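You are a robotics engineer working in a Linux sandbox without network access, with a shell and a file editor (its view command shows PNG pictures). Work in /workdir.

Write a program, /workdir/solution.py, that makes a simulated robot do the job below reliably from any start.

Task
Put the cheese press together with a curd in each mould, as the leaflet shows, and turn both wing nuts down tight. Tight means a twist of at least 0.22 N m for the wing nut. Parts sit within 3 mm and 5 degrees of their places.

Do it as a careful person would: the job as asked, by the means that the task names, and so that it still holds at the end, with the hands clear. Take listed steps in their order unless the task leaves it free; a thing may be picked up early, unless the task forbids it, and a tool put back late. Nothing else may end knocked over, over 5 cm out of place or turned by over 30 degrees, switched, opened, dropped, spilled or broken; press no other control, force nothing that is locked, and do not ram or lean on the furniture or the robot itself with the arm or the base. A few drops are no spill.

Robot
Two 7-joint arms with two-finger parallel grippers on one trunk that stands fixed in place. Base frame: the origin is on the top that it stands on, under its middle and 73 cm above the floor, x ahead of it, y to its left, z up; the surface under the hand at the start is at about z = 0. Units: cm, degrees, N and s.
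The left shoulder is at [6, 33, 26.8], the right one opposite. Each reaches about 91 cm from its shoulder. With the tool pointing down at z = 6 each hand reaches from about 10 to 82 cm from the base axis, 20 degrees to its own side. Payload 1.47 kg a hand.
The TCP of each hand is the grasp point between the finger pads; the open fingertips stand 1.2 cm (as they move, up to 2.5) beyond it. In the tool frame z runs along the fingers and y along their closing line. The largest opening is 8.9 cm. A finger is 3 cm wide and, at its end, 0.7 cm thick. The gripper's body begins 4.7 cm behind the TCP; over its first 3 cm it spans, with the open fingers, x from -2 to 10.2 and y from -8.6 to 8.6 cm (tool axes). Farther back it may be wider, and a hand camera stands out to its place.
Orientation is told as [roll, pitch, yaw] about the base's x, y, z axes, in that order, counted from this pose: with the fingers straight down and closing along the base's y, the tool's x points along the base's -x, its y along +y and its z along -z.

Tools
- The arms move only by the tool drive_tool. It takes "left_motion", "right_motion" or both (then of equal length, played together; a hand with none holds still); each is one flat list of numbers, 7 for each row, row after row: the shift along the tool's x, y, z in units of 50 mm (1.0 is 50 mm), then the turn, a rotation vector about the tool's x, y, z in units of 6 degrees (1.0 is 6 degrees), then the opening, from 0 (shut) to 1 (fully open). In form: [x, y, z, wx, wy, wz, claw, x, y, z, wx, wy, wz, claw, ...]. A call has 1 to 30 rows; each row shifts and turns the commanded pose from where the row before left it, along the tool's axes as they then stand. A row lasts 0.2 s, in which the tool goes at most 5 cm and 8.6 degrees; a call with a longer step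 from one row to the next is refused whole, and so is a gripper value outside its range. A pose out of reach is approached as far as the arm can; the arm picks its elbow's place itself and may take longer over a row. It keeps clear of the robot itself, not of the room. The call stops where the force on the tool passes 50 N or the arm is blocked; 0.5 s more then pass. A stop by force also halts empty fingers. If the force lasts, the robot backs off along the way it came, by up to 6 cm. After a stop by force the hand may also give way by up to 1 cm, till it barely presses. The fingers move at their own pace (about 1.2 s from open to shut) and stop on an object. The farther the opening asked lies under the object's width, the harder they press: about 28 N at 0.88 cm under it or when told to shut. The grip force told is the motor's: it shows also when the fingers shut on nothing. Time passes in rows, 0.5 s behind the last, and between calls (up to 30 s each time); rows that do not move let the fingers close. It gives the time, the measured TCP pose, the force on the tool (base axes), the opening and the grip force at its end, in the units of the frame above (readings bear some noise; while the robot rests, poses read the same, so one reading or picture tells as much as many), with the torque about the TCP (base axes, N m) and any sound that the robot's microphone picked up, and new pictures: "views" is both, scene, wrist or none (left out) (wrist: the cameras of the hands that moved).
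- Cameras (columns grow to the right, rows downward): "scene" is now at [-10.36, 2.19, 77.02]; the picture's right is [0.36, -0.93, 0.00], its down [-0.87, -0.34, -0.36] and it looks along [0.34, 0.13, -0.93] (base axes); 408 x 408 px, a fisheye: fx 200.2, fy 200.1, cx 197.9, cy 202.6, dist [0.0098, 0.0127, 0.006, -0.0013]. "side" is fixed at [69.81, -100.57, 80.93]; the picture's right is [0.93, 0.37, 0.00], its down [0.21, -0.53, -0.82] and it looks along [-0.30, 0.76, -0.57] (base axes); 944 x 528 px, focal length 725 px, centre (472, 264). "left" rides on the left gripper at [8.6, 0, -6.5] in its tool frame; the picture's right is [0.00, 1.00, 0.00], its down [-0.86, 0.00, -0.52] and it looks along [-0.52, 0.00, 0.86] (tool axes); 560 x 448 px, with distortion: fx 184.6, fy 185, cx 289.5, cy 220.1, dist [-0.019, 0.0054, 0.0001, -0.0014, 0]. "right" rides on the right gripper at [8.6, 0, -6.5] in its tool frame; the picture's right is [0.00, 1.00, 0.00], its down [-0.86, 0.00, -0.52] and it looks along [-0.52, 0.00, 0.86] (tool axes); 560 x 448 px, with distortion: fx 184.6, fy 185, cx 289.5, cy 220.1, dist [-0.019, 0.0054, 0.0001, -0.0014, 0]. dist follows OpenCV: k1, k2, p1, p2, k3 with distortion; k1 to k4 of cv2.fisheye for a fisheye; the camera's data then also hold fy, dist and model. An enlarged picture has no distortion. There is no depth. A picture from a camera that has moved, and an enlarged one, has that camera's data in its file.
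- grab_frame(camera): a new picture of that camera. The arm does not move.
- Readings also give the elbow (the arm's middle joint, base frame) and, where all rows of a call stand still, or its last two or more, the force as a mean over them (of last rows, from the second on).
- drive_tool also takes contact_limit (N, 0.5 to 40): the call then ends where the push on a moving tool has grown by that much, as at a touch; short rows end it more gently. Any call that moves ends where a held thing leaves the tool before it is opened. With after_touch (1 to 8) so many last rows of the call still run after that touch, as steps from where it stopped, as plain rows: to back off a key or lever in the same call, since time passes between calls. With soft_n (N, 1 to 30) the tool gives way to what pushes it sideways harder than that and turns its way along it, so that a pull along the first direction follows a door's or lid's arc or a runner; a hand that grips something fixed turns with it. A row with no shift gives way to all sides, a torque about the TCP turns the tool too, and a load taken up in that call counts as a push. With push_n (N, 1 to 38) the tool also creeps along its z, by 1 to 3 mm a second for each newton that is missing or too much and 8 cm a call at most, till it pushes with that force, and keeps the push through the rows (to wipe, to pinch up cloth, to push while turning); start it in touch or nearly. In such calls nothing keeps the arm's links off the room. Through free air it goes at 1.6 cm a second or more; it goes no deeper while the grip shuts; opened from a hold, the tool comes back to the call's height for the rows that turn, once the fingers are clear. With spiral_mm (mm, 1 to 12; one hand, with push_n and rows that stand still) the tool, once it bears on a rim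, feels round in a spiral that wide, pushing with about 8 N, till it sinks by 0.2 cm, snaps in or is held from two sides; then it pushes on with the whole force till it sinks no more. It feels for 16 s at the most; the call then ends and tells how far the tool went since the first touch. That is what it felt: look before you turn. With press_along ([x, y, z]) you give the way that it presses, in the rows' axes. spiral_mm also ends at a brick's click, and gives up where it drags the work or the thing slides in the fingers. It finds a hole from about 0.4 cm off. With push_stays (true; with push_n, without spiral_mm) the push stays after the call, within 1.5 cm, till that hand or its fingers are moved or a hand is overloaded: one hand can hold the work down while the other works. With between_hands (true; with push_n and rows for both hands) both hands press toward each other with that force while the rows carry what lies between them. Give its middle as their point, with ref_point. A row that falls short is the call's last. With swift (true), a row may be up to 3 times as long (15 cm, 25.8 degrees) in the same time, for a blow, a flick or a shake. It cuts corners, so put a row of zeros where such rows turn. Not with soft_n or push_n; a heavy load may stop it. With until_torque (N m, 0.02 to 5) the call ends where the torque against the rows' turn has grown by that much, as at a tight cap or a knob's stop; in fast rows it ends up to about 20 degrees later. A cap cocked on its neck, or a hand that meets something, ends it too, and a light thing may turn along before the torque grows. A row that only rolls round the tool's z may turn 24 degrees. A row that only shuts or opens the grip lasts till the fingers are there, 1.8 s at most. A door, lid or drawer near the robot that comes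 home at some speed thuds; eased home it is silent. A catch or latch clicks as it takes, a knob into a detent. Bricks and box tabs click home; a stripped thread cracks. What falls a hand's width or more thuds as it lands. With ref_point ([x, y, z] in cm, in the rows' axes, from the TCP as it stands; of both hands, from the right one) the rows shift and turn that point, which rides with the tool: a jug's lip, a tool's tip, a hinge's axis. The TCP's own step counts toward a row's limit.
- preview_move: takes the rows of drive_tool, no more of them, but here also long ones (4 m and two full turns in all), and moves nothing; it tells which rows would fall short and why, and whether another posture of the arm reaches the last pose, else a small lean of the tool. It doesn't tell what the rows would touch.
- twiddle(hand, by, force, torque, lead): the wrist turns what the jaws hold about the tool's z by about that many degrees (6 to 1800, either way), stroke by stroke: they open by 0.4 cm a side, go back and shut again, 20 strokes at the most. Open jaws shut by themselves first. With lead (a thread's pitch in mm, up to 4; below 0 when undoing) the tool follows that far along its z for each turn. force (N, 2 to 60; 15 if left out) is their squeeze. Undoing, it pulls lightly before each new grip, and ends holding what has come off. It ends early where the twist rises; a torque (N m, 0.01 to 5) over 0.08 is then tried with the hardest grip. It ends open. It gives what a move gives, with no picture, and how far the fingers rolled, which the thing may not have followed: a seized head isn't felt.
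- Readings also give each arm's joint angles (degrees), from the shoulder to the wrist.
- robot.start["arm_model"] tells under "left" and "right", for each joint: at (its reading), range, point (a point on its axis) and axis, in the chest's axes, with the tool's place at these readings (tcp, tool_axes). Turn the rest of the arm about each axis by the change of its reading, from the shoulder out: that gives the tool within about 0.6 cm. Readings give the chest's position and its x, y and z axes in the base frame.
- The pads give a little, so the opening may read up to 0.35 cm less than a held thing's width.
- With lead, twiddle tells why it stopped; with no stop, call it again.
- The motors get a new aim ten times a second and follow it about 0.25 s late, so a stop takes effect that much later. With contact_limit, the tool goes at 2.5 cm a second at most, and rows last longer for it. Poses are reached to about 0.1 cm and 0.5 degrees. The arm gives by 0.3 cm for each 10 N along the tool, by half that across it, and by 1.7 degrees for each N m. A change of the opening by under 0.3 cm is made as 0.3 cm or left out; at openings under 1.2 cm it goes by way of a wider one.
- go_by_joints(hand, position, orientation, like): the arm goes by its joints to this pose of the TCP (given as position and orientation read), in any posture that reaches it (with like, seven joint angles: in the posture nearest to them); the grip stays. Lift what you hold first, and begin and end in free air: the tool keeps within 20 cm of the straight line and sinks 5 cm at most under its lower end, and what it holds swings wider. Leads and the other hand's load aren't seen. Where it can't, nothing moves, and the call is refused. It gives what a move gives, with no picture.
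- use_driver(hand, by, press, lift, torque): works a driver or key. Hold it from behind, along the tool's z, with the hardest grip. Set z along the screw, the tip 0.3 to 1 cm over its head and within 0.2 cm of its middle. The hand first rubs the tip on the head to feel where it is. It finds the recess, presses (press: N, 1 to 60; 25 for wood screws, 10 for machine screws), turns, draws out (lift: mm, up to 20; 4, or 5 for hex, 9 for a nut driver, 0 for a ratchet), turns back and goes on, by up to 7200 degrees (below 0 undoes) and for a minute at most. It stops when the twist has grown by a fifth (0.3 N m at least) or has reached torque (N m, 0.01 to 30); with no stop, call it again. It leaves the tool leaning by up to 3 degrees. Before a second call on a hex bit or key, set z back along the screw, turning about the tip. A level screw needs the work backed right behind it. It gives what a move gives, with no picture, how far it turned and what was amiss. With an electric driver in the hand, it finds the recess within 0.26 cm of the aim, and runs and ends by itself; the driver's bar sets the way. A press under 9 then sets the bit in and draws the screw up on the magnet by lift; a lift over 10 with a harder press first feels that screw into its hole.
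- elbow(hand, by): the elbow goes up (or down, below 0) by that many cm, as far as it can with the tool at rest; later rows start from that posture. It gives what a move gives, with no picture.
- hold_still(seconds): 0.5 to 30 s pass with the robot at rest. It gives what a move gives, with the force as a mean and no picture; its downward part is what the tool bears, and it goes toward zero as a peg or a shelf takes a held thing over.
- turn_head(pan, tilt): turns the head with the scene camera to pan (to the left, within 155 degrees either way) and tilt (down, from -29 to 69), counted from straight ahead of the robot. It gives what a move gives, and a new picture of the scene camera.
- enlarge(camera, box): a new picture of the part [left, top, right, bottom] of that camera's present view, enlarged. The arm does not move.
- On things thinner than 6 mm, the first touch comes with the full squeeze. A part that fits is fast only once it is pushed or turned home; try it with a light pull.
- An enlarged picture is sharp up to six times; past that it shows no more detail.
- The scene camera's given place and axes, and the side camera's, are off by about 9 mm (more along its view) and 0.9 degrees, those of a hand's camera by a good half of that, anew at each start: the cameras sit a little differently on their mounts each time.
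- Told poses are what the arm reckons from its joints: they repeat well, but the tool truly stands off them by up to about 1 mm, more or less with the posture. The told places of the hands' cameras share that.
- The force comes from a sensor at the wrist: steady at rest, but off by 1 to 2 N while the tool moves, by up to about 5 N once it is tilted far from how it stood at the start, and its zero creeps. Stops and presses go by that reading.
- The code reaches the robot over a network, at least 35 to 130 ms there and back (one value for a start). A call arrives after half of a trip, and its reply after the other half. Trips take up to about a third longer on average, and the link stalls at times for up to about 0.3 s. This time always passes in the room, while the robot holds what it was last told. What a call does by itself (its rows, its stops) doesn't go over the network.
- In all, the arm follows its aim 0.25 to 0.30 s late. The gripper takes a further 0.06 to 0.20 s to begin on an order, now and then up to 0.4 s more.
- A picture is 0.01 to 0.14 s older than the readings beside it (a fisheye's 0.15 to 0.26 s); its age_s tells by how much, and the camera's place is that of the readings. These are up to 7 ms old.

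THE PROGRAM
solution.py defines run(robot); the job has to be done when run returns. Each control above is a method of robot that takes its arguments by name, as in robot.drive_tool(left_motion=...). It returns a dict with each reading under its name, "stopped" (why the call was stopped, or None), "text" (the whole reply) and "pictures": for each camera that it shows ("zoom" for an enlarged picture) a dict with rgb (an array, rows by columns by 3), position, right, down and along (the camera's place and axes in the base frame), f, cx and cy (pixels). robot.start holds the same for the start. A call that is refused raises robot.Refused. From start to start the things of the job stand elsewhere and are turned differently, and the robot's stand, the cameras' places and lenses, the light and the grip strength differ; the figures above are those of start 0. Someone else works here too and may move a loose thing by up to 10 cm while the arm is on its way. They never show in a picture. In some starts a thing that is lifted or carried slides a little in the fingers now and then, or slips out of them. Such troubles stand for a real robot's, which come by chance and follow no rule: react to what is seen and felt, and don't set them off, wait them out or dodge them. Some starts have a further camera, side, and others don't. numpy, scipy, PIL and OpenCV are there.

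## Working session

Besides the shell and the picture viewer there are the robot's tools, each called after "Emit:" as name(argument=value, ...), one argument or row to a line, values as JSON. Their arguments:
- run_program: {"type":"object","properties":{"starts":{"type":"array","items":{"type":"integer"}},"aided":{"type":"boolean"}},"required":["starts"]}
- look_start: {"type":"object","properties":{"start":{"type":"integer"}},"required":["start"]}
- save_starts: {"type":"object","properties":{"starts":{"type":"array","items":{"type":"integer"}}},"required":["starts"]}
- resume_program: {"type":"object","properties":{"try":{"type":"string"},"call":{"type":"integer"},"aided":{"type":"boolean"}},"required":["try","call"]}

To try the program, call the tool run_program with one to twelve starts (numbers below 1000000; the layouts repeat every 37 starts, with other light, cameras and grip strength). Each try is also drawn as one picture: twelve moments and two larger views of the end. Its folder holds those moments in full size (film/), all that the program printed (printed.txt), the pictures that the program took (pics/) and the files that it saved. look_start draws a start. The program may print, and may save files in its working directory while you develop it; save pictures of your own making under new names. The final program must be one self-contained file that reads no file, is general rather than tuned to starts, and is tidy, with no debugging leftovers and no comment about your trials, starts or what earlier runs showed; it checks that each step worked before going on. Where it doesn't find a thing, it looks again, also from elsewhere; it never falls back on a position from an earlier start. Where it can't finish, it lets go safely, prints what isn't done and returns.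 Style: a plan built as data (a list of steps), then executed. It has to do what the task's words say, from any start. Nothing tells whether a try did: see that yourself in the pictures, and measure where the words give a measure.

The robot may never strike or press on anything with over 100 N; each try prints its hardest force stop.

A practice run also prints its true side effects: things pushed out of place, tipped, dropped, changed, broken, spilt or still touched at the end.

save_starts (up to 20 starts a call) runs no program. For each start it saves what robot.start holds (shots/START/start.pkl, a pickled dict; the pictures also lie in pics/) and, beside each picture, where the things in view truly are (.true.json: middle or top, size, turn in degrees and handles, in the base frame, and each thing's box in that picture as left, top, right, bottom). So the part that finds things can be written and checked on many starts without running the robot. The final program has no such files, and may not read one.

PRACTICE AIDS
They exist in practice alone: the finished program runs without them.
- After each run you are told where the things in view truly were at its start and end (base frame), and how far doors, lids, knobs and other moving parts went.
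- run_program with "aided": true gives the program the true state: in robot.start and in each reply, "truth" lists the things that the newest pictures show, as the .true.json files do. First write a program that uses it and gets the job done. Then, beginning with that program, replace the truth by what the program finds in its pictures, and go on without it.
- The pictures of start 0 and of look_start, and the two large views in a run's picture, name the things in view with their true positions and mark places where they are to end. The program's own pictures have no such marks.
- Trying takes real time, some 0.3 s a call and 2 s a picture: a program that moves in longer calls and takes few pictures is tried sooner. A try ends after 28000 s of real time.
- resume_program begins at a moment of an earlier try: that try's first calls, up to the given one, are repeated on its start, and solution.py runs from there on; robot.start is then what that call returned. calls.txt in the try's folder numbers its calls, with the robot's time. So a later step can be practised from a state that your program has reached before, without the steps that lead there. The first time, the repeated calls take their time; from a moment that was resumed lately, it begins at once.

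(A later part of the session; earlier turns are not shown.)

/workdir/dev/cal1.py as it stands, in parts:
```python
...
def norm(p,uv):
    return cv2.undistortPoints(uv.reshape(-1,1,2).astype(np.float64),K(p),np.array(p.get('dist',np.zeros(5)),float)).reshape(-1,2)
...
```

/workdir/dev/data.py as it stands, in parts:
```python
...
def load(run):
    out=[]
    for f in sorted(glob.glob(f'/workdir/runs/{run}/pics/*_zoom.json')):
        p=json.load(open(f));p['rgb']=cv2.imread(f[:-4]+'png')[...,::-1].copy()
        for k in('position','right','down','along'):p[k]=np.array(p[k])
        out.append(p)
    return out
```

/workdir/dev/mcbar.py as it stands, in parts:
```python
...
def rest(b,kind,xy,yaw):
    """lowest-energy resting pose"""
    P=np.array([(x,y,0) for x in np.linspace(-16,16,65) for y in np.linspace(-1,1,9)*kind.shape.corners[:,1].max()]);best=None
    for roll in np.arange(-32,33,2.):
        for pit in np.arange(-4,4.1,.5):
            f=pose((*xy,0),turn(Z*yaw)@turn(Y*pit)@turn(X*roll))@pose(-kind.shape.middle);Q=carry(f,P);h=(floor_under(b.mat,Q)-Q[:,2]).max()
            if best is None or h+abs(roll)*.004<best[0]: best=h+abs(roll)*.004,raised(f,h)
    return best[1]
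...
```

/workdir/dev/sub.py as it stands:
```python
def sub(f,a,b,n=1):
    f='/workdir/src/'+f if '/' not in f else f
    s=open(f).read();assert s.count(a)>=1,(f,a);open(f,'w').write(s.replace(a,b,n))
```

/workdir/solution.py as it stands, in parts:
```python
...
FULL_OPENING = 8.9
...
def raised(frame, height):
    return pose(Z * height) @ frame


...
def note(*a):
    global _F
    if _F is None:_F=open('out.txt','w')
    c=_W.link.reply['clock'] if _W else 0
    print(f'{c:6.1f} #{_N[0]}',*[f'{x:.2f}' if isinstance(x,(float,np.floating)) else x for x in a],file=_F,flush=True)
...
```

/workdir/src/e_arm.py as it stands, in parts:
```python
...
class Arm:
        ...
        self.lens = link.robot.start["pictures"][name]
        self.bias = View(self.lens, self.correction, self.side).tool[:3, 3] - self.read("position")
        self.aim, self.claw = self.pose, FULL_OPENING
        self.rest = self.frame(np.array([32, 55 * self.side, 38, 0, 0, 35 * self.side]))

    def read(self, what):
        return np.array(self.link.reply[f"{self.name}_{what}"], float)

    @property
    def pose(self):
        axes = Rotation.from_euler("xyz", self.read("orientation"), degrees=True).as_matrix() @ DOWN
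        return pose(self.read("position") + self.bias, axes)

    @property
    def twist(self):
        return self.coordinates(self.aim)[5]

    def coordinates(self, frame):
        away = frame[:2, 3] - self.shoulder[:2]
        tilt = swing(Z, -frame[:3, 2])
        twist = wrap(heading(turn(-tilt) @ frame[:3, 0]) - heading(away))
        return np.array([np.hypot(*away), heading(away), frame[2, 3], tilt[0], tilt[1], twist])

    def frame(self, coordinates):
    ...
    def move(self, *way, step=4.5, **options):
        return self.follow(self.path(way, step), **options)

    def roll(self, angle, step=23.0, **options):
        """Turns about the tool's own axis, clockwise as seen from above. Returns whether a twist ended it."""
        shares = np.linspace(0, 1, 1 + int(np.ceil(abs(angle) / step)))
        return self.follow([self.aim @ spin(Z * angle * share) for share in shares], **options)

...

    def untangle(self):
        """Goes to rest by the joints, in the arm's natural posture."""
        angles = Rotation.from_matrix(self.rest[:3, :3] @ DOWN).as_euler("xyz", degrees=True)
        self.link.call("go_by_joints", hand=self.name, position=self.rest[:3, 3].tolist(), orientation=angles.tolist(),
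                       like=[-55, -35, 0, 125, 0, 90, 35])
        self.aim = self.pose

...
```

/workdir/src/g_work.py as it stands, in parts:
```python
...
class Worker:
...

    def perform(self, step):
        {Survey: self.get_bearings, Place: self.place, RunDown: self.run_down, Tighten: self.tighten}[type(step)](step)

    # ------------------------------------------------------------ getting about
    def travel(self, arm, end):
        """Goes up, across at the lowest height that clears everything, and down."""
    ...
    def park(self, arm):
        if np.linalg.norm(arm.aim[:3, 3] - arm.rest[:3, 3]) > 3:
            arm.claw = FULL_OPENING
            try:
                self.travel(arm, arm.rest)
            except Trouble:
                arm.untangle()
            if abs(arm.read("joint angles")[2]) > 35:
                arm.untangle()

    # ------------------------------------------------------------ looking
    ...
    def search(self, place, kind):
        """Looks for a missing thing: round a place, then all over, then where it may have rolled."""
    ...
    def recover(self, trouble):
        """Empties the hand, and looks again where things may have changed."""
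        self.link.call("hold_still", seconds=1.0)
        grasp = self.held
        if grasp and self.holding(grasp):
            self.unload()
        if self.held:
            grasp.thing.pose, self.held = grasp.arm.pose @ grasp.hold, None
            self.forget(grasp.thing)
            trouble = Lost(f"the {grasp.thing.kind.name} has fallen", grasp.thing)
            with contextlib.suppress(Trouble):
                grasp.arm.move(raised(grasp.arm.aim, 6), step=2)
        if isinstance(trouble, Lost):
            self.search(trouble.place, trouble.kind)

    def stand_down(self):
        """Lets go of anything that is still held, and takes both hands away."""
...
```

```bash
cd /workdir; ls runs/050_start58 | head -60; tail -n 60 runs/050_start58/printed.txt | cut -c1-260; cat dev/hooks.py; cat dev/r14.py; cat dev/r11.py
```

```text
calls.txt
film
film.png
out.txt
ov_0097.jpg
ov_0101.jpg
ov_0108.jpg
ov_0112.jpg
ov_0119.jpg
ov_0124.jpg
ov_0151.jpg
ov_0158.jpg
ov_0162.jpg
ov_0166.jpg
ov_0172.jpg
ov_0177.jpg
ov_0184.jpg
ov_0188.jpg
ov_0192.jpg
ov_0198.jpg
ov_0207.jpg
ov_0214.jpg
ov_0218.jpg
ov_0221.jpg
ov_0225.jpg
ov_0231.jpg
ov_0240.jpg
ov_0247.jpg
ov_0251.jpg
ov_0255.jpg
ov_0261.jpg
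ov_0266.jpg
ov_0298.jpg
ov_0312.jpg
ov_0316.jpg
ov_0323.jpg
ov_0328.jpg
ov_0339.jpg
ov_0343.jpg
ov_0350.jpg
ov_0355.jpg
ov_0368.jpg
ov_0374.jpg
ov_0377.jpg
ov_0384.jpg
ov_0389.jpg
ov_0396.jpg
ov_0400.jpg
ov_0404.jpg
ov_0410.jpg
ov_0415.jpg
ov_0422.jpg
ov_0426.jpg
ov_0430.jpg
ov_0435.jpg
ov_0440.jpg
ov_0447.jpg
ov_0451.jpg
ov_0455.jpg
ov_0461.jpg
At the mould holder: the left hand did not get there: stopped in row 3 (left hand): the held thing left the tool; the commanded pose is now the measured one
At curd 1: the right hand did not get there: stopped in row 1 (right hand): the held thing left the tool; the commanded pose is now the measured one
At wing nut 1: the fingers missed the wing nut
At wing nut 2: the right hand did not get there: stopped in row 3 (right hand): the held thing left the tool; the commanded pose is now the measured one
At wing nut 2: the wing nut has shifted
At wing nut 2: the wing nut has shifted
At running down wing nut 2: the right hand did not get there: it fell short
At running down wing nut 2: the right hand has no free way
At running down wing nut 2: the right hand has no free way
At running down wing nut 2: the right hand has no free way
At running down wing nut 2: the right hand has no free way
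At running down wing nut 2: the right hand has no free way
At running down wing nut 2: the right hand has no free way
Not done: running down wing nut 2, running down wing nut 1, tightening the wing nuts.


# ---- dev hooks
import pickle, time, traceback, os
np.set_printoptions(precision=2,suppress=True,linewidth=250)
_F=None;_T0=time.time();_W=None;_N=[0]
def note(*a):
    global _F
    if _F is None:_F=open('out.txt','w')
    c=_W.link.reply['clock'] if _W else 0
    print(f'{c:6.1f} #{_N[0]}',*[f'{x:.2f}' if isinstance(x,(float,np.floating)) else x for x in a],file=_F,flush=True)
def DEBUG(kind,rated,g): note('  detect',kind.name,' '.join(f'({f.trust:.2f} n{f.count} {f.pose[:3,3].round().astype(int)} {lean(f.pose):.0f})' for f in sorted(rated,key=lambda f:-f.trust)[:4]))
REC=[];_S={};DELTA=False
def SHOW(view,kind,fr,tag=''):
    mid=carry(fr,kind.shape.middle);ax=turn(Z*heading(view.tool[:3,0]));T=_TRUTH.get('now',[])
    if T:
        arm=_W.arms[view.side<0];REC.append(dict(call=_N[0],kind=kind.name,tag=tag,pose=fr,mid=mid,tool=view.tool,aim=arm.aim,side=view.side,truth=[{k:t[k] for k in('name','centre','yaw','tilt')} for t in T],corr=arm.correction))
    im=_S.get(id(view))
    if im is None or im[0] is not view: _S.clear();im=_S[id(view)]=(view,view.rgb[...,::-1].copy(),_N[0])
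    sh=kind.shape;P=carry(fr,sh.outline(carry(inverse(fr),view.eye)));ok=view.open_to(P,[(sh,fr,-.03)])
    for u in view.project(P[ok])[0]: cv2.circle(im[1],tuple(np.round(u*16).astype(int).tolist()),14,(255,0,255),-1,cv2.LINE_AA,4)
    cv2.imwrite(f'ov_{im[2]:04d}.jpg',im[1])
_TRUTH={}
def truth_of(w,thing):
    T=[t for t in _TRUTH.get('now',[]) if np.linalg.norm(np.array(t['centre'])-thing.middle)<1.5 and t['name'].split()[-1][:4] in thing.kind.name+' round']
    note('  truth',thing.middle,[(t['name'],t['centre'],t['foot_top_z'],t['tilt'],t['yaw']) for t in T])
class Counted:
    def __init__(s,r): s._r=r;s.start=r.start;s.Refused=r.Refused
    def __getattr__(s,k):
        f=getattr(s._r,k)
        def g(**kw):
            _N[0]+=1;r=f(**kw)
            if k=='enlarge': _SIDES[_N[0]]=kw['camera']
            if k=='enlarge' and _W and DELTA:
                a=[a for a in _W.arms if a.name==kw['camera']][0];note('  delta',differences(np.array([pose(a.aim[:3,3]),pose(a.pose[:3,3])]))[0,:3],turn_vector(a.pose[:3,:3]@a.aim[:3,:3].T))
            if r.get('truth'): _TRUTH['now']=r['truth']['things'] if isinstance(r['truth'],dict) else r['truth']
            if k=='preview_move' and 'fall short' in r['text']: note('  preview',r['text'][:150].replace('\n',' '))
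            elif k not in('preview_move','enlarge') and r.get('stopped'): note('  stop',r['stopped'][:70])
            return r
        return g
KINDS={k.name:k for k in(BASE,*PARTS)}
def dump(w,tag):
    b=w.bench
    if not w.built: return
    pickle.dump(dict(call=_N[0],sides=_SIDES,tag=tag,key=KEY(w.link.reply),mat=b.mat.pose,things=[(t.kind.name,t.pose,t.placed) for t in b.things],built={k:b.things.index(t) for k,t in w.built.items()},
        arms=[dict(correction=a.correction,bias=a.bias,aim=a.aim,claw=a.claw,lens={**a.lens,'rgb':np.zeros(a.lens['rgb'].shape[:2]+(0,),np.uint8)}) for a in w.arms]),open(f'state_{tag}.pkl','wb'))
    note('=====',tag)
    if REC: pickle.dump(REC,open('rec.pkl','wb'))
def KEY(r): return np.r_[r['left_joint angles'],r['right_joint angles'],r['left_position'],r['right_position'],r['clock']/10]
def find_state(robot):
    import glob
    if robot.start['clock']<1: return None
    best=min(((np.abs(d['key']-KEY(robot.start)).max(),i,d) for i,f in enumerate(sorted(glob.glob('/workdir/runs/*/state_*.pkl'))[::-1][:400]) for d in [pickle.load(open(f,'rb'))] if 'key' in d),key=lambda e:e[:2])
    note('resume',best[0],best[2]['tag']);return best[2]
def restore(robot,d):
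    robot.start=dict(robot.start);robot.start['pictures']={n:a['lens'] for n,a in zip(('left','right'),d['arms'])}
    robot.start['pictures']={n:{**p,'rgb':np.zeros(p['rgb'].shape[:2]+(3,),np.uint8)} for n,p in robot.start['pictures'].items()};w=_Worker(robot,PLAN);w.bench=Bench(d['mat']);w.bench.things=[Thing(KINDS[n],p,pl) for n,p,pl in d['things']];w.built={k:w.bench.things[i] for k,i in d['built'].items()}
    w.built[PLAN[0].name]=w.built['base']
    for a,x in zip(w.arms,d['arms']): a.__dict__.update(x)
    _N[0]=d['call'];return w

_SIDES={};_Worker=Worker;_run=run
def begin(robot):
    global _W
    robot=Counted(robot);d=find_state(robot)
    _W=restore(robot,d) if d else _Worker(robot,PLAN)
    return _W
# resume, with pictures around each grip
_grip=Arm.grip
def grip(arm,opening):
    def snap():
        v=arm.picture(carry(arm.pose,[(x,y,z) for x in(-3,3) for y in(-4,4) for z in(0,3)]));cv2.imwrite(f'ov_{_N[0]:04d}.jpg',v.rgb[...,::-1]);note('snap',arm.read('opening'),arm.read('finger_force'),arm.read('force'),arm.pose[:3,3])
    if opening<arm.claw: snap()
    _grip(arm,opening);snap()
Arm.grip=grip
ATTEMPTS=5
def run(robot):
    global Worker
    w=begin(robot);Worker=lambda *a:w
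    k=PLAN.index(w.undone()[0]);PLAN[k+1:]=[]
    _run(robot)
def run(robot):
    global Worker
    w=begin(robot);Worker=lambda *a:w
    _run(robot);note('RESULT',[s.name for s in w.undone()][:1],'real',time.time()-_T0)
```

```bash
cd /workdir; grep -n "#8[0-9][0-9] \|#9[0-9][0-9] " runs/050_start58/out.txt | cut -c1-260 | tail -n 80; sed -n 880,930p runs/050_start58/calls.txt | cut -c1-200; ls runs/050_start58/state_*
```

```text
436:1073.5 #831   preview right hand would fall short: row 9, 10, 11, 12, 13, 14, 15, 16, 17 (row 9: joint 6, 7 at its end (1 is at the shoulder); short by 0.6 cm and 19.0 degr
437:1073.5 #832   preview right hand would fall short: row 4, 5, 6 (row 4: joint 5, 7 at its end (1 is at the shoulder); short by 1.7 cm and 8.0 degrees; another posture of the
438:1073.5 #833   preview right hand would fall short: row 8 (row 8: joint 6, 7 at its end (1 is at the shoulder); short by 2.0 cm and 15.0 degrees; another posture of the arm 
439:1073.5 #834   preview right hand would fall short: row 9 (row 9: joint 6, 7 at its end (1 is at the shoulder); short by 1.2 cm and 17.0 degrees; another posture of the arm 
440:1073.5 #835   preview right hand would fall short: row 9, 10, 11 (row 9: joint 6, 7 at its end (1 is at the shoulder); short by 0.5 cm and 9.0 degrees; another posture of t
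441:1073.5 #836   preview right hand would fall short: row 8, 9, 10, 11, 12, 13 (row 8: joint 5, 6 at its end (1 is at the shoulder); short by 0.8 cm and 15.0 degrees; another 
442:1073.5 #837   preview right hand would fall short: row 6 (row 6: joint 6, 7 at its end (1 is at the shoulder); short by 1.0 cm and 4.0 degrees; another posture of the arm r
443:1073.5 #838   preview right hand would fall short: row 8 (row 8: joint 6, 7 at its end (1 is at the shoulder); short by 0.7 cm and 5.0 degrees; another posture of the arm r
444:1073.5 #839   preview right hand would fall short: row 9 (row 9: joint 6, 7 at its end (1 is at the shoulder); short by 0.5 cm and 5.0 degrees; another posture of the arm r
445:1073.5 #840   preview right hand would fall short: row 10, 11 (row 10: joint 6, 7 at its end (1 is at the shoulder); short by 0.6 cm and 11.0 degrees; another posture of th
446:1073.5 #841   preview right hand would fall short: row 9, 10, 11, 12, 13 (row 9: joint 6, 7 at its end (1 is at the shoulder); short by 0.2 cm and 6.0 degrees; another post
447:1073.5 #842   preview right hand would fall short: row 2, 3, 4 (row 2: joint 3, 5 at its end (1 is at the shoulder); short by 2.2 cm and 5.0 degrees; another posture of the
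448:1073.5 #843   preview right hand would fall short: row 5 (row 5: joint 6 at its end (1 is at the shoulder); short by 6.6 cm and 17.0 degrees; another posture of the arm rea
449:1073.5 #844   preview right hand would fall short: row 5, 6 (row 5: joint 6 at its end (1 is at the shoulder); short by 0.6 cm and 2.0 degrees; another posture of the arm r
450:1073.5 #845   preview right hand would fall short: row 3, 4 (row 3: joint 3, 5 at its end (1 is at the shoulder); short by 5.7 cm and 10.0 degrees; another posture of the a
451:1073.5 #846   preview right hand would fall short: row 5 (row 5: joint 6 at its end (1 is at the shoulder); short by 3.4 cm and 8.0 degrees; another posture of the arm reac
452:1073.5 #847   preview right hand would fall short: row 6 (row 6: joint 6 at its end (1 is at the shoulder); short by 3.1 cm and 10.0 degrees; another posture of the arm rea
453:1073.5 #848   preview right hand would fall short: row 6, 7, 8 (row 6: joint 6 at its end (1 is at the shoulder); short by 1.4 cm and 5.0 degrees; another posture of the ar
454:1073.5 #849   preview right hand would fall short: row 3 (row 3: joint 3, 5 at its end (1 is at the shoulder); short by 6.6 cm and 11.0 degrees; another posture of the arm 
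455:1073.5 #850   preview right hand would fall short: row 4 (row 4: joint 6 at its end (1 is at the shoulder); short by 0.6 cm and 1.0 degrees; another posture of the arm reac
456:1086.7 #858   base [0.01 0.02 0.   0.   0.   0.02] 0.86 349
457:1086.7 #858   recheck washer True 0.97 0.98 52
458:1086.7 #858   seat wing nut 2 0.29 0.27 129
459:1086.7 #858   detect wing nut (0.76 n192 [ 43 -21   1] 15) (0.76 n191 [ 43 -21   1] 13) (0.67 n188 [ 43 -21   3] 169) (0.65 n175 [ 43 -21   3] 161)
460:1086.7 #858 things [('wing nut', [43.0, -20.9, 2.3], 15)]
461:1086.7 #859 grasp right wing nut 1.60 [38.86 17.32  4.23 14.74  3.21 31.27] [ 40.43  43.29  21.47  -0.    -0.   -43.3 ] [0.   0.   3.12] 6.40 0.00
462:1092.5 #863 refit base [-0.02 -0.01  0.    0.   -0.   -0.  ] 0.92 0.77 10
463:1096.0 #867 refit wing nut [ 0.    0.35  0.08 21.   -2.67  3.29] 0.69 0.99 77
464:1096.0 #867 TROUBLE the wing nut has shifted 
465:1096.0 #867 ===== t867
466:1097.8 #869 grasp right wing nut 12.97 [ 38.63  20.     4.97 -18.76  -9.01 -52.54] [ 35.22  21.44   4.38 -16.49 -28.58 -51.43] [-0.24  0.    3.88] 2.10 0.00
467:1103.6 #873 refit wing nut [-0.17 -0.03  0.02 -4.01  8.52 -8.49] 0.75 0.96 73
468:1103.6 #873 TROUBLE the wing nut has shifted 
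469:1103.6 #873 ===== t873
470:1105.4 #875 grasp right wing nut 0.59 [39.23 18.03  3.92 -2.56  9.38 28.19] [ 40.44  43.31  21.17  -0.    -0.   -43.33] [0.   0.   2.82] 6.40 0.00
471:1108.7 #879 refit base [ 0.02  0.01  0.   -0.   -0.    0.  ] 0.92 0.77 9
472:1112.6 #883 refit wing nut [-0.07 -0.28  0.04 -7.45  4.97  4.87] 0.92 0.97 102
473:1119.5 #886 gripped False 4.56 23.5 [0.  0.3 0.8] [-0.06  0.   -0.01]
474:1123.0 #890 hold [-0.09  0.01 -0.07  0.4  -0.69 -0.4 ] 0.93 0.99 96 4.56 23.1
475:1127.1 #894 hold [ 0.03 -0.   -0.03  0.2  -0.13 -0.18] 0.91 0.99 96 4.56 23.8
476:1127.1 #894 refit base [ 0.01 -0.01  0.    0.   -0.   -0.01] 0.88 0.76 6
477:1128.5 #896   stop stopped in row 13 (right hand): the force on the tool changed by as mu
478:1131.8 #896 lower True -0.03 [0.2 0.1 1.6] [-0.08 -0.09 -0.04]
479:1136.8 #901 judge wing nut [-0.02 -0.02  0.   -0.    0.   -0.26] 0.92 0.99 101
480:1136.8 #901 judge wing nut [-0.03 -0.07  0.11  0.04  0.24 -0.1 ] 0.92 0.99 101
481:1136.8 #901 ===== 19
482:1141.5 #906 refit wing nut [-0.1  -0.03  0.05 -0.    0.    0.08] 0.94 0.99 94
483:1143.7 #907 TROUBLE the right hand did not get there: it fell short 
484:1143.7 #907 ===== t907
485:1145.3 #909   preview right hand would fall short: row 1 (row 1: joint 6, 7 at its end (1 is at the shoulder); short by 1.1 cm and 0.0 degrees; another posture of the arm r
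486:1145.3 #910   preview right hand would fall short: row 1, 2, 3 (row 1: joint 6, 7 at its end (1 is at the shoulder); short by 4.1 cm and 0.0 degrees; another posture of the
487:1145.3 #911   preview right hand would fall short: row 1, 2, 3, 4, 5, 6, 7, 8, 9, 10, 11 (row 1: joint 6, 7 at its end (1 is at the shoulder); short by 5.1 cm and 0.0 degre
488:1145.3 #911 TROUBLE the right hand has no free way 
489:1145.3 #911 ===== t911
490:1147.2 #913   preview right hand would fall short: row 1 (row 1: joint 6, 7 at its end (1 is at the shoulder); short by 1.1 cm and 0.0 degrees; another posture of the arm r
491:1147.2 #914   preview right hand would fall short: row 1, 2, 3 (row 1: joint 6, 7 at its end (1 is at the shoulder); short by 4.1 cm and 0.0 degrees; another posture of the
492:1147.2 #915   preview right hand would fall short: row 1, 2, 3, 4, 5, 6, 7, 8, 9, 10, 11 (row 1: joint 6, 7 at its end (1 is at the shoulder); short by 5.1 cm and 0.0 degre
493:1147.2 #915 TROUBLE the right hand has no free way 
494:1147.2 #915 ===== t915
495:1149.3 #917   preview right hand would fall short: row 1 (row 1: joint 6, 7 at its end (1 is at the shoulder); short by 1.1 cm and 0.0 degrees; another posture of the arm r
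496:1149.3 #918   preview right hand would fall short: row 1, 2, 3 (row 1: joint 6, 7 at its end (1 is at the shoulder); short by 4.1 cm and 0.0 degrees; another posture of the
497:1149.3 #919   preview right hand would fall short: row 1, 2, 3, 4, 5, 6, 7, 8, 9, 10, 11 (row 1: joint 6, 7 at its end (1 is at the shoulder); short by 5.1 cm and 0.0 degre
498:1149.3 #919 TROUBLE the right hand has no free way 
499:1149.3 #919 ===== t919
500:1151.2 #921   preview right hand would fall short: row 1 (row 1: joint 6, 7 at its end (1 is at the shoulder); short by 1.1 cm and 0.0 degrees; another posture of the arm r
501:1151.2 #922   preview right hand would fall short: row 1, 2, 3 (row 1: joint 6, 7 at its end (1 is at the shoulder); short by 4.1 cm and 0.0 degrees; another posture of the
502:1151.2 #923   preview right hand would fall short: row 1, 2, 3, 4, 5, 6, 7, 8, 9, 10, 11 (row 1: joint 6, 7 at its end (1 is at the shoulder); short by 5.1 cm and 0.0 degre
503:1151.2 #923 TROUBLE the right hand has no free way 
504:1151.2 #923 ===== t923
505:1153.2 #925   preview right hand would fall short: row 1 (row 1: joint 6, 7 at its end (1 is at the shoulder); short by 1.1 cm and 0.0 degrees; another posture of the arm r
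506:1153.2 #926   preview right hand would fall short: row 1, 2, 3 (row 1: joint 6, 7 at its end (1 is at the shoulder); short by 4.1 cm and 0.0 degrees; another posture of the
507:1153.2 #927   preview right hand would fall short: row 1, 2, 3, 4, 5, 6, 7, 8, 9, 10, 11 (row 1: joint 6, 7 at its end (1 is at the shoulder); short by 5.1 cm and 0.0 degre
508:1153.2 #927 TROUBLE the right hand has no free way 
509:1153.2 #927 ===== t927
510:1155.1 #929   preview right hand would fall short: row 1 (row 1: joint 6, 7 at its end (1 is at the shoulder); short by 1.1 cm and 0.0 degrees; another posture of the arm r
511:1155.1 #930   preview right hand would fall short: row 1, 2, 3 (row 1: joint 6, 7 at its end (1 is at the shoulder); short by 4.1 cm and 0.0 degrees; another posture of the
512:1155.1 #931   preview right hand would fall short: row 1, 2, 3, 4, 5, 6, 7, 8, 9, 10, 11 (row 1: joint 6, 7 at its end (1 is at the shoulder); short by 5.1 cm and 0.0 degre
513:1155.1 #931 TROUBLE the right hand has no free way 
514:1155.1 #931 ===== t931
515:1167.3 #934 RESULT ['running down wing nut 2'] real 1552.86
880 1109.1 s preview_move
881 1111.5 s drive_tool
882 1112.6 s hold_still
883 1112.7 s enlarge
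884 1114.8 s drive_tool
885 1118.1 s drive_tool
886 1119.5 s drive_tool
887 1120.7 s drive_tool
888 1122.0 s drive_tool
889 1123.0 s hold_still
890 1123.1 s enlarge
891 1123.3 s preview_move
892 1126.0 s drive_tool
893 1127.1 s hold_still
894 1127.2 s enlarge
895 1128.5 s drive_tool
896 1131.8 s drive_tool
897 1133.1 s drive_tool
898 1134.5 s drive_tool
899 1135.7 s drive_tool
900 1136.8 s hold_still
901 1136.9 s enlarge
902 1137.3 s preview_move
903 1139.5 s drive_tool
904 1140.3 s drive_tool
905 1141.5 s hold_still
906 1141.5 s enlarge
907 1143.7 s drive_tool
908 1145.3 s hold_still
909 1145.4 s preview_move
910 1145.5 s preview_move
911 1145.6 s preview_move
912 1147.2 s hold_still
913 1147.3 s preview_move
914 1147.4 s preview_move
915 1147.5 s preview_move
916 1149.3 s hold_still
917 1149.5 s preview_move
918 1149.6 s preview_move
919 1149.7 s preview_move
920 1151.2 s hold_still
921 1151.4 s preview_move
922 1151.5 s preview_move
923 1151.6 s preview_move
924 1153.2 s hold_still
925 1153.3 s preview_move
926 1153.4 s preview_move
927 1153.5 s preview_move
928 1155.1 s hold_still
929 1155.2 s preview_move
930 1155.3 s preview_move
runs/050_start58/state_00.pkl
runs/050_start58/state_01.pkl
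runs/050_start58/state_02.pkl
runs/050_start58/state_03.pkl
runs/050_start58/state_04.pkl
runs/050_start58/state_05.pkl
runs/050_start58/state_06.pkl
runs/050_start58/state_07.pkl
runs/050_start58/state_08.pkl
runs/050_start58/state_09.pkl
runs/050_start58/state_10.pkl
runs/050_start58/state_11.pkl
runs/050_start58/state_12.pkl
runs/050_start58/state_13.pkl
runs/050_start58/state_14.pkl
runs/050_start58/state_15.pkl
runs/050_start58/state_16.pkl
runs/050_start58/state_17.pkl
runs/050_start58/state_18.pkl
runs/050_start58/state_19.pkl
runs/050_start58/state_r730.pkl
runs/050_start58/state_r799.pkl
runs/050_start58/state_t128.pkl
runs/050_start58/state_t275.pkl
runs/050_start58/state_t649.pkl
runs/050_start58/state_t809.pkl
runs/050_start58/state_t867.pkl
runs/050_start58/state_t873.pkl
runs/050_start58/state_t907.pkl
runs/050_start58/state_t911.pkl
runs/050_start58/state_t915.pkl
runs/050_start58/state_t919.pkl
runs/050_start58/state_t923.pkl
runs/050_start58/state_t927.pkl
runs/050_start58/state_t931.pkl
```

```bash
cd /workdir; cat > /tmp/j.py <<'E'
import pickle,glob,numpy as np
np.set_printoptions(precision=1,suppress=True,linewidth=200)
fs=sorted(glob.glob('runs/050_start58/state_*.pkl'),key=lambda f:pickle.load(open(f,'rb'))['call'])
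for f in fs:
    d=pickle.load(open(f,'rb'));k=d['key'];print(f[-14:],d['call'],k[:7],k[7:14],k[17:20])
import pickle
s=pickle.load(open(sorted(glob.glob('shots/*/start.pkl'))[0],'rb'))
for j in s['arm_model']['right']['joints'] if 'joints' in s['arm_model']['right'] else s['arm_model']['right']: print(j)
print(s['arm_model']['left'])
E
python3 /tmp/j.py
```

```text
8/state_00.pkl 88 [-68.9 -30.3   9.5 119.6   5.   90.3  29.2] [ -33.    16.3  103.3   98.   -17.2   84.9 -123.1] [30.6  7.3 35.8]
8/state_01.pkl 119 [-52.7 -33.2  81.9 132.2  38.6  59.7  95.6] [-60.8 -29.5   4.2 119.2   1.8  90.2  33. ] [ 24.4 -59.2  38.1]
state_t128.pkl 128 [-41.5  -3.2  31.2 156.7   3.8  26.1 -13.7] [-60.7 -29.4   4.2 119.2   1.8  90.2  33. ] [ 24.4 -59.2  38.1]
8/state_02.pkl 172 [  3.8 -12.6  34.9 142.7   9.8  48.2  31.5] [-60.7 -29.4   4.1 119.2   1.8  90.2  33. ] [ 24.4 -59.2  38.1]
8/state_03.pkl 198 [  7.6 -16.9  30.1 139.9  10.3  54.9 -14.4] [-60.7 -29.4   4.1 119.2   1.8  90.2  33. ] [ 24.4 -59.2  38.1]
8/state_04.pkl 231 [-44.7 -29.6  -7.1 119.4  -3.6  90.1  39.1] [145.4 -24.6 -88.4 122.1 -28.2  61.5  11.6] [35.5  2.3 18.7]
8/state_05.pkl 261 [-44.7 -29.6  -7.1 119.4  -3.6  90.1  39.1] [ 85.7  24.1 -32.2  95.7  13.8  64.3 110. ] [35.6 15.7 18.9]
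state_t275.pkl 275 [-44.7 -29.5  -7.1 119.4  -3.6  90.1  39.1] [ 85.3 -15.7 -51.3 154.1 -20.3  37.3   4.4] [ 33.2 -13.    8.5]
8/state_06.pkl 323 [-44.7 -29.6  -7.1 119.4  -3.6  90.1  39.1] [ 169.6  -30.5 -101.9  105.6  -31.8   71.    32.7] [35.5  9.2 21.6]
8/state_07.pkl 350 [-44.7 -29.6  -7.1 119.4  -3.6  90.1  39.1] [137.7 -13.3 -83.3 119.8 -15.   62.6  16.7] [35.6  2.2 21.6]
8/state_08.pkl 384 [-44.7 -29.5  -7.1 119.4  -3.6  90.1  39.2] [101.8  30.7 -55.1  91.3  25.7  72.3  -2.3] [35.6 15.8 21.7]
8/state_09.pkl 410 [-44.7 -29.5  -7.1 119.4  -3.6  90.1  39.1] [109.6  14.  -60.  105.6  13.2  67.4  15.6] [35.5  9.  24. ]
8/state_10.pkl 435 [-44.7 -29.5  -7.1 119.4  -3.6  90.1  39.1] [104.1  -2.8 -53.1 117.2  -2.3  64.6   7.2] [35.5  2.5 23.8]
8/state_11.pkl 461 [-44.6 -29.5  -7.1 119.4  -3.6  90.1  39.1] [ 98.1  27.3 -50.   88.8  21.   74.2  15.9] [35.6 15.8 24. ]
8/state_12.pkl 495 [ -2.1 -34.9  17.3 144.3  10.4  68.7  -6.6] [-53.5 -29.5  -1.  119.5  -0.7  90.   35.7] [ 24.3 -59.2  38. ]
8/state_13.pkl 524 [ 16.    1.9  36.7 112.8  -0.7  65.1   8.1] [-53.5 -29.5  -1.  119.5  -0.7  90.   35.7] [ 24.3 -59.2  38. ]
8/state_14.pkl 551 [ 14.3 -18.6  22.8 134.1   7.8  63.4 -57.4] [-53.5 -29.5  -1.  119.5  -0.7  90.   35.7] [ 24.3 -59.2  38. ]
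8/state_15.pkl 578 [ 15.5 -20.5  20.4 129.4   7.9  69.9 -57.9] [-53.4 -29.5  -1.  119.5  -0.7  90.   35.7] [ 24.3 -59.2  38. ]
8/state_16.pkl 605 [  4.4 -33.6  11.3 136.8   6.   76.4 -47.7] [-53.4 -29.5  -1.1 119.5  -0.7  90.   35.7] [ 24.3 -59.2  38. ]
8/state_17.pkl 632 [ 11.4   2.8  41.3 104.2  -0.9  75.1  38.1] [-53.4 -29.5  -1.1 119.5  -0.7  90.   35.7] [ 24.3 -59.2  38. ]
state_t649.pkl 649 [-42.5 -29.9  -8.6 119.3  -4.3  90.2  39.8] [-35.7   2.3  45.  132.8  -2.4  45.6  11.1] [ 49.  -26.1  12.8]
8/state_18.pkl 693 [-42.5 -29.9  -8.7 119.3  -4.3  90.2  39.8] [ 37.4  41.6  48.5  56.4 -30.8  91.8  75.2] [35.4 23.1 30.2]
state_r730.pkl 730 [-42.5 -29.9  -8.7 119.3  -4.3  90.2  39.8] [-73.9 -43.4  55.2 108.2  36.7  98.2  91.8] [ 44.8 -24.8  36.8]
state_r799.pkl 799 [-42.5 -29.9  -8.7 119.3  -4.3  90.2  39.8] [-15.7   9.2  32.4  84.2 176.5 -86.3 -51.2] [ 42.  -24.9  36.7]
state_t809.pkl 809 [-42.5 -29.8  -8.7 119.3  -4.3  90.2  39.8] [-83.8 -14.8 126.1 137.3 143.1 -25.  -65.6] [ 40.8 -19.8   9.8]
state_t867.pkl 867 [-42.5 -29.9  -8.7 119.3  -4.3  90.2  39.9] [ -51.8   61.8   91.3  113.9  127.3  -69.  -171.6] [ 43.7 -23.6  13. ]
state_t873.pkl 873 [-42.5 -29.9  -8.7 119.3  -4.3  90.2  39.8] [ -5.3  34.1  59.  113.2 128.5 -69.9 -67.6] [ 41.  -16.8  13.4]
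8/state_19.pkl 901 [-42.4 -29.9  -8.7 119.3  -4.3  90.2  39.9] [  -7.1   36.7   83.5   88.3  142.6  -87.9 -102.5] [35.5 -5.2 30. ]
state_t907.pkl 907 [-42.4 -29.9  -8.7 119.3  -4.3  90.2  39.9] [  -9.3   61.9  102.   101.8  119.6  -94.9 -175.5] [35.5 -5.2 23.6]
state_t911.pkl 911 [-42.4 -29.9  -8.7 119.3  -4.3  90.2  39.9] [  -9.3   61.8  101.9  101.8  119.7  -94.8 -175.4] [35.5 -5.2 23.6]
state_t915.pkl 915 [-42.4 -29.9  -8.7 119.3  -4.3  90.2  39.9] [  -9.3   61.8  101.9  101.8  119.7  -94.8 -175.4] [35.5 -5.2 23.6]
state_t919.pkl 919 [-42.4 -29.9  -8.7 119.3  -4.3  90.2  39.9] [  -9.3   61.8  101.9  101.8  119.7  -94.8 -175.4] [35.5 -5.2 23.6]
state_t923.pkl 923 [-42.4 -29.9  -8.7 119.3  -4.3  90.2  39.9] [  -9.3   61.8  101.9  101.8  119.7  -94.8 -175.4] [35.5 -5.2 23.6]
state_t927.pkl 927 [-42.4 -29.9  -8.7 119.3  -4.3  90.2  39.9] [  -9.3   61.8  101.9  101.8  119.7  -94.8 -175.4] [35.5 -5.2 23.6]
state_t931.pkl 931 [-42.4 -29.9  -8.7 119.3  -4.3  90.2  39.9] [  -9.3   61.8  101.9  101.8  119.7  -94.8 -175.4] [35.5 -5.2 23.6]
at
range
point
axis
slides
tcp
tool_axes
{'at': [76.32, -22.45, -64.65, 118.76, -21.3, 72.4, -159.79], 'range': [[-175.0, 175.0], [-116.0, 118.0], [-175.0, 175.0], [-3.0, 181.0], [-175.0, 175.0], [-95.0, 178.0], [-175.0, 175.0]], 'point': [[6.0, 33.0, 0.0], [6.0, 33.0, 0.0], [3.35, 43.87, 27.08], [8.45, 42.98, 27.94], [42.13, 33.62, 24.51], [42.13, 33.62, 24.51], [49.27, 31.01, 14.81]], 'axis': [[0.0, 0.0, -1.0], [0.9716, 0.2366, 0.0], [0.0903, -0.371, -0.9242], [0.2184, 0.9128, -0.3451], [-0.8952, 0.3282, 0.3014], [0.3446, 0.9388, 0.0013], [-0.0014, -0.0009, 1.0]], 'slides': [False, False, False, False, False, False, False], 'tcp': [49.3, 31.02, -0.17], 'tool_axes': [[-1.0, -0.0009, -0.0014], [-0.0009, 1.0, 0.0009], [0.0014, 0.0009, -1.0]]}
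```

```bash
cd /workdir; cat > /tmp/j.py <<'E'
import pickle,glob,numpy as np,re
np.set_printoptions(precision=0,suppress=True,linewidth=200)
R=np.array([[-175.0, 175.0], [-116.0, 118.0], [-175.0, 175.0], [-3.0, 181.0], [-175.0, 175.0], [-95.0, 178.0], [-175.0, 175.0]])
n=0
for f in sorted(glob.glob('runs/04[5-9]*/state_*.pkl')+glob.glob('runs/05*/state_*.pkl')):
    d=pickle.load(open(f,'rb'));k=d['key'];n+=1
    for s,j,p in (('L',k[:7],k[14:17]),('R',k[7:14],k[17:20])):
        m=np.minimum(j-R[:,0],R[:,1]-j)
        if j[5]<0 or m.min()<10 or abs(j[4])>90: print(f[5:],d['call'],s,j,p,m.argmin()+1,round(m.min()))
print(n)
s=pickle.load(open(sorted(glob.glob('shots/*/start.pkl'))[0],'rb'))
print(s['arm_model']['right'])
E
python3 /tmp/j.py; cat dev/build.sh dev/final.sh; cat dev/r15.py
```

```text
047_start49/state_08.pkl 396 R [172. -38. -99. 102. -39.  75.  52.] [36. 11. 22.] 1 3
047_start49/state_11.pkl 473 R [173. -35. -99.  99. -36.  78.  51.] [36. 11. 24.] 1 2
047_start49/state_t215.pkl 215 R [ 27. -80. -51. 172. -38.  96.  35.] [ 18. -37.  12.] 4 9
048_start55/state_t914.pkl 914 R [-68.  46. 174. 130. -10. 106. 152.] [  5. -14.  37.] 3 1
050_start58/state_06.pkl 323 R [ 170.  -30. -102.  106.  -32.   71.   33.] [36.  9. 22.] 1 5
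050_start58/state_19.pkl 901 R [  -7.   37.   84.   88.  143.  -88. -102.] [35. -5. 30.] 6 7
050_start58/state_r799.pkl 799 R [-16.   9.  32.  84. 176. -86. -51.] [ 42. -25.  37.] 5 -2
050_start58/state_t809.pkl 809 R [-84. -15. 126. 137. 143. -25. -66.] [ 41. -20.  10.] 5 32
050_start58/state_t867.pkl 867 R [ -52.   62.   91.  114.  127.  -69. -172.] [ 44. -24.  13.] 7 3
050_start58/state_t873.pkl 873 R [ -5.  34.  59. 113. 128. -70. -68.] [ 41. -17.  13.] 6 25
050_start58/state_t907.pkl 907 R [  -9.   62.  102.  102.  120.  -95. -176.] [36. -5. 24.] 7 0
050_start58/state_t911.pkl 911 R [  -9.   62.  102.  102.  120.  -95. -175.] [36. -5. 24.] 7 0
050_start58/state_t915.pkl 915 R [  -9.   62.  102.  102.  120.  -95. -175.] [36. -5. 24.] 7 0
050_start58/state_t919.pkl 919 R [  -9.   62.  102.  102.  120.  -95. -175.] [36. -5. 24.] 7 0
050_start58/state_t923.pkl 923 R [  -9.   62.  102.  102.  120.  -95. -175.] [36. -5. 24.] 7 0
050_start58/state_t927.pkl 927 R [  -9.   62.  102.  102.  120.  -95. -175.] [36. -5. 24.] 7 0
050_start58/state_t931.pkl 931 R [  -9.   62.  102.  102.  120.  -95. -175.] [36. -5. 24.] 7 0
050_start64/state_t449.pkl 449 R [ 60. -73. -67. 178. -66.  74. -28.] [ 24. -27.   6.] 4 2
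050_start65/state_05.pkl 233 R [171. -53. -92. 104. -54.  80.  31.] [36. 11. 18.] 1 4
050_start65/state_08.pkl 314 R [171. -49. -91. 101. -50.  82.  44.] [36. 11. 22.] 1 4
050_start65/state_11.pkl 391 R [172. -49. -88.  98. -50.  86.  -1.] [36. 11. 24.] 1 3
050_start70/state_05.pkl 233 R [171. -54. -92. 104. -55.  81.  31.] [36. 11. 18.] 1 4
700
{'at': [64.15, -29.57, -25.2, 119.72, -12.15, 87.51, -137.58], 'range': [[-175.0, 175.0], [-116.0, 118.0], [-175.0, 175.0], [-3.0, 181.0], [-175.0, 175.0], [-95.0, 178.0], [-175.0, 175.0]], 'point': [[6.0, -33.0, 0.0], [6.0, -33.0, 0.0], [-0.3, -46.01, 25.49], [3.51, -43.27, 27.83], [30.11, -21.17, 33.91], [30.11, -21.17, 33.91], [35.72, -16.04, 24.22]], 'axis': [[0.0, 0.0, 1.0], [-0.9, 0.4359, 0.0], [-0.2152, -0.4442, 0.8697], [-0.6528, 0.7278, 0.2102], [0.7374, 0.674, -0.0434], [-0.6747, 0.7381, -0.0002], [0.0002, -0.0001, -1.0]], 'slides': [False, False, False, False, False, False, False], 'tcp': [35.72, -16.04, 9.24], 'tool_axes': [[-1.0, -0.0002, -0.0002], [-0.0002, 1.0, -0.0001], [0.0002, -0.0001, -1.0]]}
cd /workdir; cat src/[a-i]_*.py dev/hooks.py "$@" > solution.py; python3 -m pyflakes solution.py 2>/dev/null | head
cd /workdir; cat src/[a-i]_*.py | grep -v '# dev$' > ${1:-solution.py}
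def run(robot):
    global Worker
    w=begin(robot);Worker=lambda *a:w
    arm=w.arms[1]
    if abs(arm.read('opening')-3.2)<0.3:      # the jammed bar
        step=w.undone()[0];bar=w.bench.loose(PRESS_BAR)[0];arm.aim=arm.pose;arm.claw=2.2
        w.link.call('hold_still',seconds=0.5);note('force',arm.read('force'),arm.read('moment'),arm.pose[:3,3])
        hold=pose((0,0,2.73),DOWN);put=np.eye(4) if (arm.pose@hold)[:3,0]@w.seat(step)[:3,0]>0 else spin(Z*180)
        w.held=g=Grasp(0,arm,bar,PRESS_BAR.pinches[0],hold,5.0,np.eye(4),put,0,arm.aim)
        came=w.draw_out(arm,step.entry+2-1.32,0.5);note('came',came)
        if not came:
            bar.pose=w.seat(step)@put;w.let_go(arm)
            try: w.confirm(step,g)
            except Trouble as e: note('TROUBLE',e)
        PLAN[PLAN.index(step)+1:]=[]
    else:
        k=PLAN.index(w.undone()[0]);PLAN[k+1:]=[]
    _run(robot)
```

```bash
cd /workdir; tail -n 6 runs/050_start58/calls.txt; grep -n "tangled\|get_clear" src/*.py | head; diff -r src src_bak13 && echo same
```

```text
929 1155.2 s preview_move
930 1155.3 s preview_move
931 1155.4 s preview_move
932 1155.5 s preview_move
933 1161.0 s drive_tool
934 1167.3 s go_by_joints
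same
```

View /workdir/runs/050_start58/film.png

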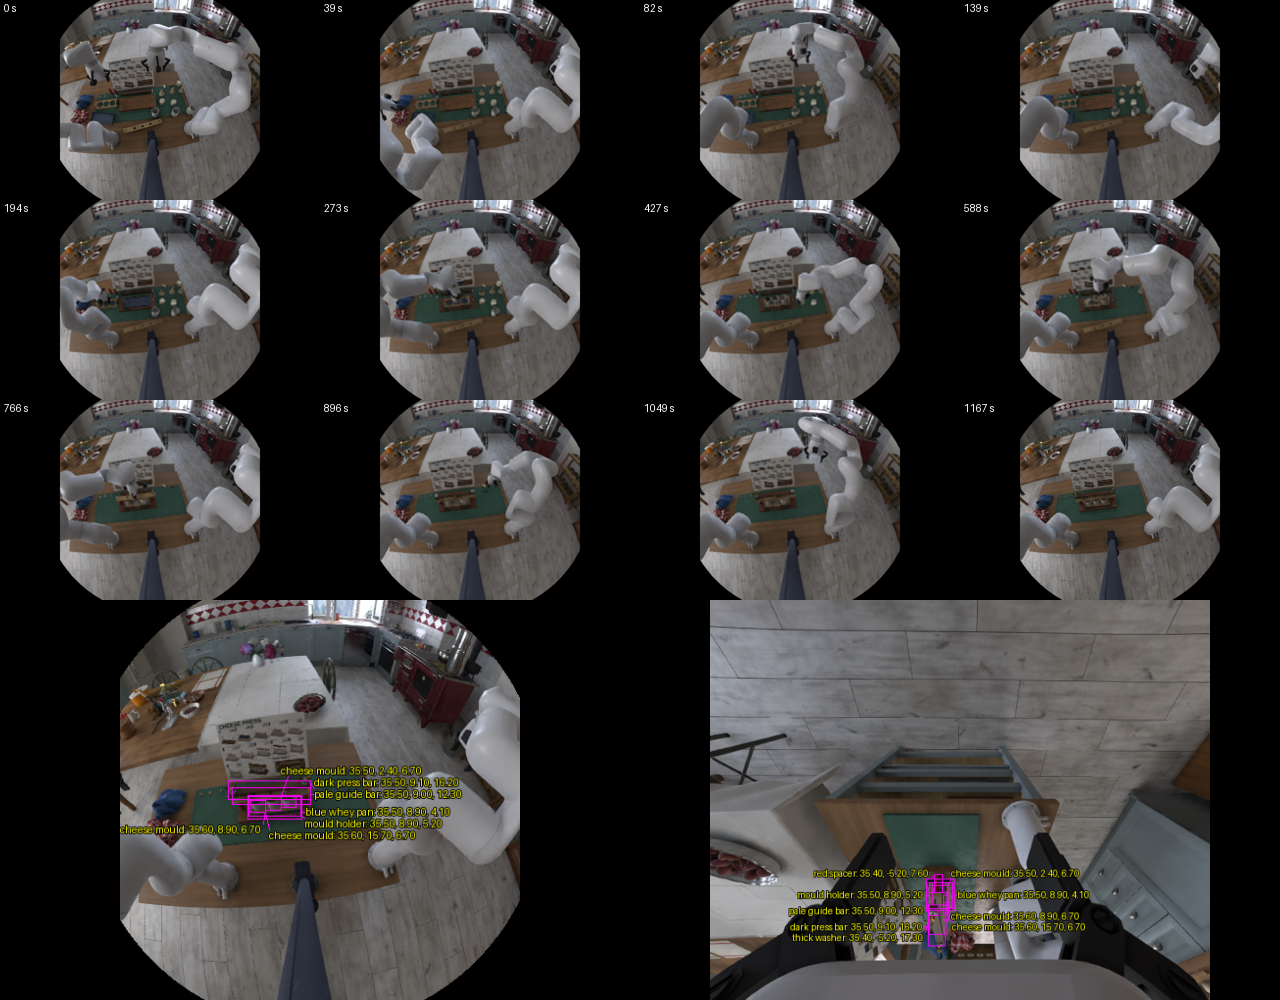

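```bash
cd /workdir; cat > /tmp/e.py <<'E'
exec(open('dev/sub.py').read())
sub('e_arm.py','''    def coordinates(self, frame):
''','''    @property
    def tangled(self):
        """Whether the wrist is folded over backwards or a joint is wound up, which leaves the arm little room."""
        joints = self.read("joint angles")
        return joints[5] < 0 or np.abs(joints[2::2]).max() > 168

    def coordinates(self, frame):
''')
sub('e_arm.py','''    def untangle(self):
''','''    def get_clear(self):
        """Rises as far as the joints allow; a wrist that is wound up is turned back first."""
        wrist = self.side * self.read("joint angles")[6]
        with contextlib.suppress(Trouble):
            if abs(wrist) > 168:
                self.roll(90 * np.sign(wrist))
            heights = (raised(self.aim, height) for height in (20, 14, 8, 4) if self.aim[2, 3] + height < 44)
            self.move(next(filter(self.reaches, heights), self.aim))

    def untangle(self):
''')
sub('g_work.py','''        if np.linalg.norm(arm.aim[:3, 3] - arm.rest[:3, 3]) > 3:
            arm.claw = FULL_OPENING
            try:
                self.travel(arm, arm.rest)
            except Trouble:
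                arm.untangle()
            if abs(arm.read("joint angles")[2]) > 35:
                arm.untangle()
''','''        if arm.tangled or np.linalg.norm(arm.aim[:3, 3] - arm.rest[:3, 3]) > 3:
            arm.claw = FULL_OPENING
            try:
                self.travel(arm, arm.rest)
            except Trouble:
                arm.get_clear()
                arm.untangle()
            if arm.tangled or abs(arm.read("joint angles")[2]) > 35:
                arm.untangle()

    def straighten_up(self):
        """Brings an empty arm that has got tangled back to its natural posture."""
        for arm in self.arms if self.bench else ():
            if arm.tangled:
                note("tangled", arm.name, arm.read("joint angles"))  # dev
                with contextlib.suppress(Trouble):
                    self.park(arm)
''')
sub('g_work.py','''    def perform(self, step):
''','''    def perform(self, step):
        self.straighten_up()
''')
sub('g_work.py','''        if isinstance(trouble, Lost):
            self.search(trouble.place, trouble.kind)
''','''        if isinstance(trouble, Lost):
            self.straighten_up()
            self.search(trouble.place, trouble.kind)
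''')
E
python3 /tmp/e.py; diff -r src src_bak13; grep -n "self.held\b" src/g_work.py | wc -l; bash dev/build.sh dev/r11.py; python3 dev/lint.py solution.py | tail -5
```

```text
diff -r src/e_arm.py src_bak13/e_arm.py
62,67d61
<     @property
<     def tangled(self):
<         """Whether the wrist is folded over backwards or a joint is wound up, which leaves the arm little room."""
<         joints = self.read("joint angles")
<         return joints[5] < 0 or np.abs(joints[2::2]).max() > 168
< 
148,156d141
< 
<     def get_clear(self):
<         """Rises as far as the joints allow; a wrist that is wound up is turned back first."""
<         wrist = self.side * self.read("joint angles")[6]
<         with contextlib.suppress(Trouble):
<             if abs(wrist) > 168:
<                 self.roll(90 * np.sign(wrist))
<             heights = (raised(self.aim, height) for height in (20, 14, 8, 4) if self.aim[2, 3] + height < 44)
<             self.move(next(filter(self.reaches, heights), self.aim))
diff -r src/g_work.py src_bak13/g_work.py
63d62
<         self.straighten_up()
96c95
<         if arm.tangled or np.linalg.norm(arm.aim[:3, 3] - arm.rest[:3, 3]) > 3:
---
>         if np.linalg.norm(arm.aim[:3, 3] - arm.rest[:3, 3]) > 3:
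101d99
<                 arm.get_clear()
103c101
<             if arm.tangled or abs(arm.read("joint angles")[2]) > 35:
---
>             if abs(arm.read("joint angles")[2]) > 35:
106,113d103
<     def straighten_up(self):
<         """Brings an empty arm that has got tangled back to its natural posture."""
<         for arm in self.arms if self.bench else ():
<             if arm.tangled:
<                 note("tangled", arm.name, arm.read("joint angles"))  # dev
<                 with contextlib.suppress(Trouble):
<                     self.park(arm)
< 
769d758
<             self.straighten_up()
23
unused in SHOW {'ax'}
unused in truth_of {'w'}
unused in run {'Worker'}
unused globals {'truth_of', 'os'}
stored-only attrs set()
```

Emit:
resume_program(
  try="050_start58",
  call=907,
)

```text
start 58: the program ran to its end; ended at 1786 s after 485 calls; force stops 0; side effects: none; picture: runs/051_start58/film.png
truly, at the start (base frame, cm): blue whey pan middle [24.7, 42.5, 2.0], turned -100.0 degrees; mould holder middle [38.8, 39.5, 2.7], turned -90.0 degrees; cheese mould middle [23.6, -5.5, 4.3], turned -13.0 degrees; curd round middle [33.2, -13.0, 3.1], turned -90.0 degrees; wooden plunger middle [42.3, -14.2, 4.6], turned -51.0 degrees; cheese mould middle [21.2, -21.9, 4.3], turned -12.0 degrees; curd round middle [30.7, -22.8, 3.1], turned 68.0 degrees; wooden plunger middle [43.1, -24.5, 4.6], turned -135.0 degrees; cheese mould middle [20.9, -35.9, 3.9], turned -72.0 degrees; curd round middle [51.5, -33.6, 3.1], turned -32.0 degrees; wooden plunger middle [42.7, -33.3, 4.6], turned -34.0 degrees; pale guide bar middle [14.2, 6.2, 0.7], turned 99.0 degrees; dark press bar middle [47.5, 9.0, 1.9], turned -90.0 degrees; red spacer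 middle [50.5, 34.9, 5.0], turned -156.0 degrees; thick washer middle [48.0, 48.0, 2.1], turned -90.0 degrees; red spacer middle [48.9, 29.3, 5.0], turned 28.0 degrees
truly, at the end (base frame, cm): blue whey pan middle [35.6, 8.9, 4.1], turned -90.0 degrees; mould holder middle [35.6, 9.0, 5.2], turned -90.0 degrees; cheese mould middle [35.6, 8.9, 6.7], turned -10.0 degrees; curd round middle [35.8, 8.7, 5.9], turned -84.0 degrees; wooden plunger middle [35.6, 2.5, 11.6], turned -56.0 degrees; cheese mould middle [35.5, 2.4, 6.7], turned -15.0 degrees; curd round middle [35.4, 2.6, 5.9], turned 74.0 degrees; wooden plunger middle [35.6, 9.0, 11.6], turned -136.0 degrees; cheese mould middle [35.7, 15.7, 6.7], turned -58.0 degrees; curd round middle [35.7, 15.7, 5.9], turned -30.0 degrees; wooden plunger middle [35.6, 15.8, 11.6], turned -40.0 degrees; pale guide bar middle [35.5, 9.0, 12.3], turned 90.0 degrees; dark press bar middle [35.6, 9.1, 16.1], turned -90.0 degrees; red spacer middle [35.4, -5.2, 7.6], turned -157.0 degrees; thick washer middle [35.4, -5.2, 17.2], turned -86.0 degrees; red spacer middle [35.5, 23.2, 7.6], turned 35.0 degrees
The wing nuts took 1.09 and 1.35 N m.
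The press is put together and both wing nuts are tight.
```

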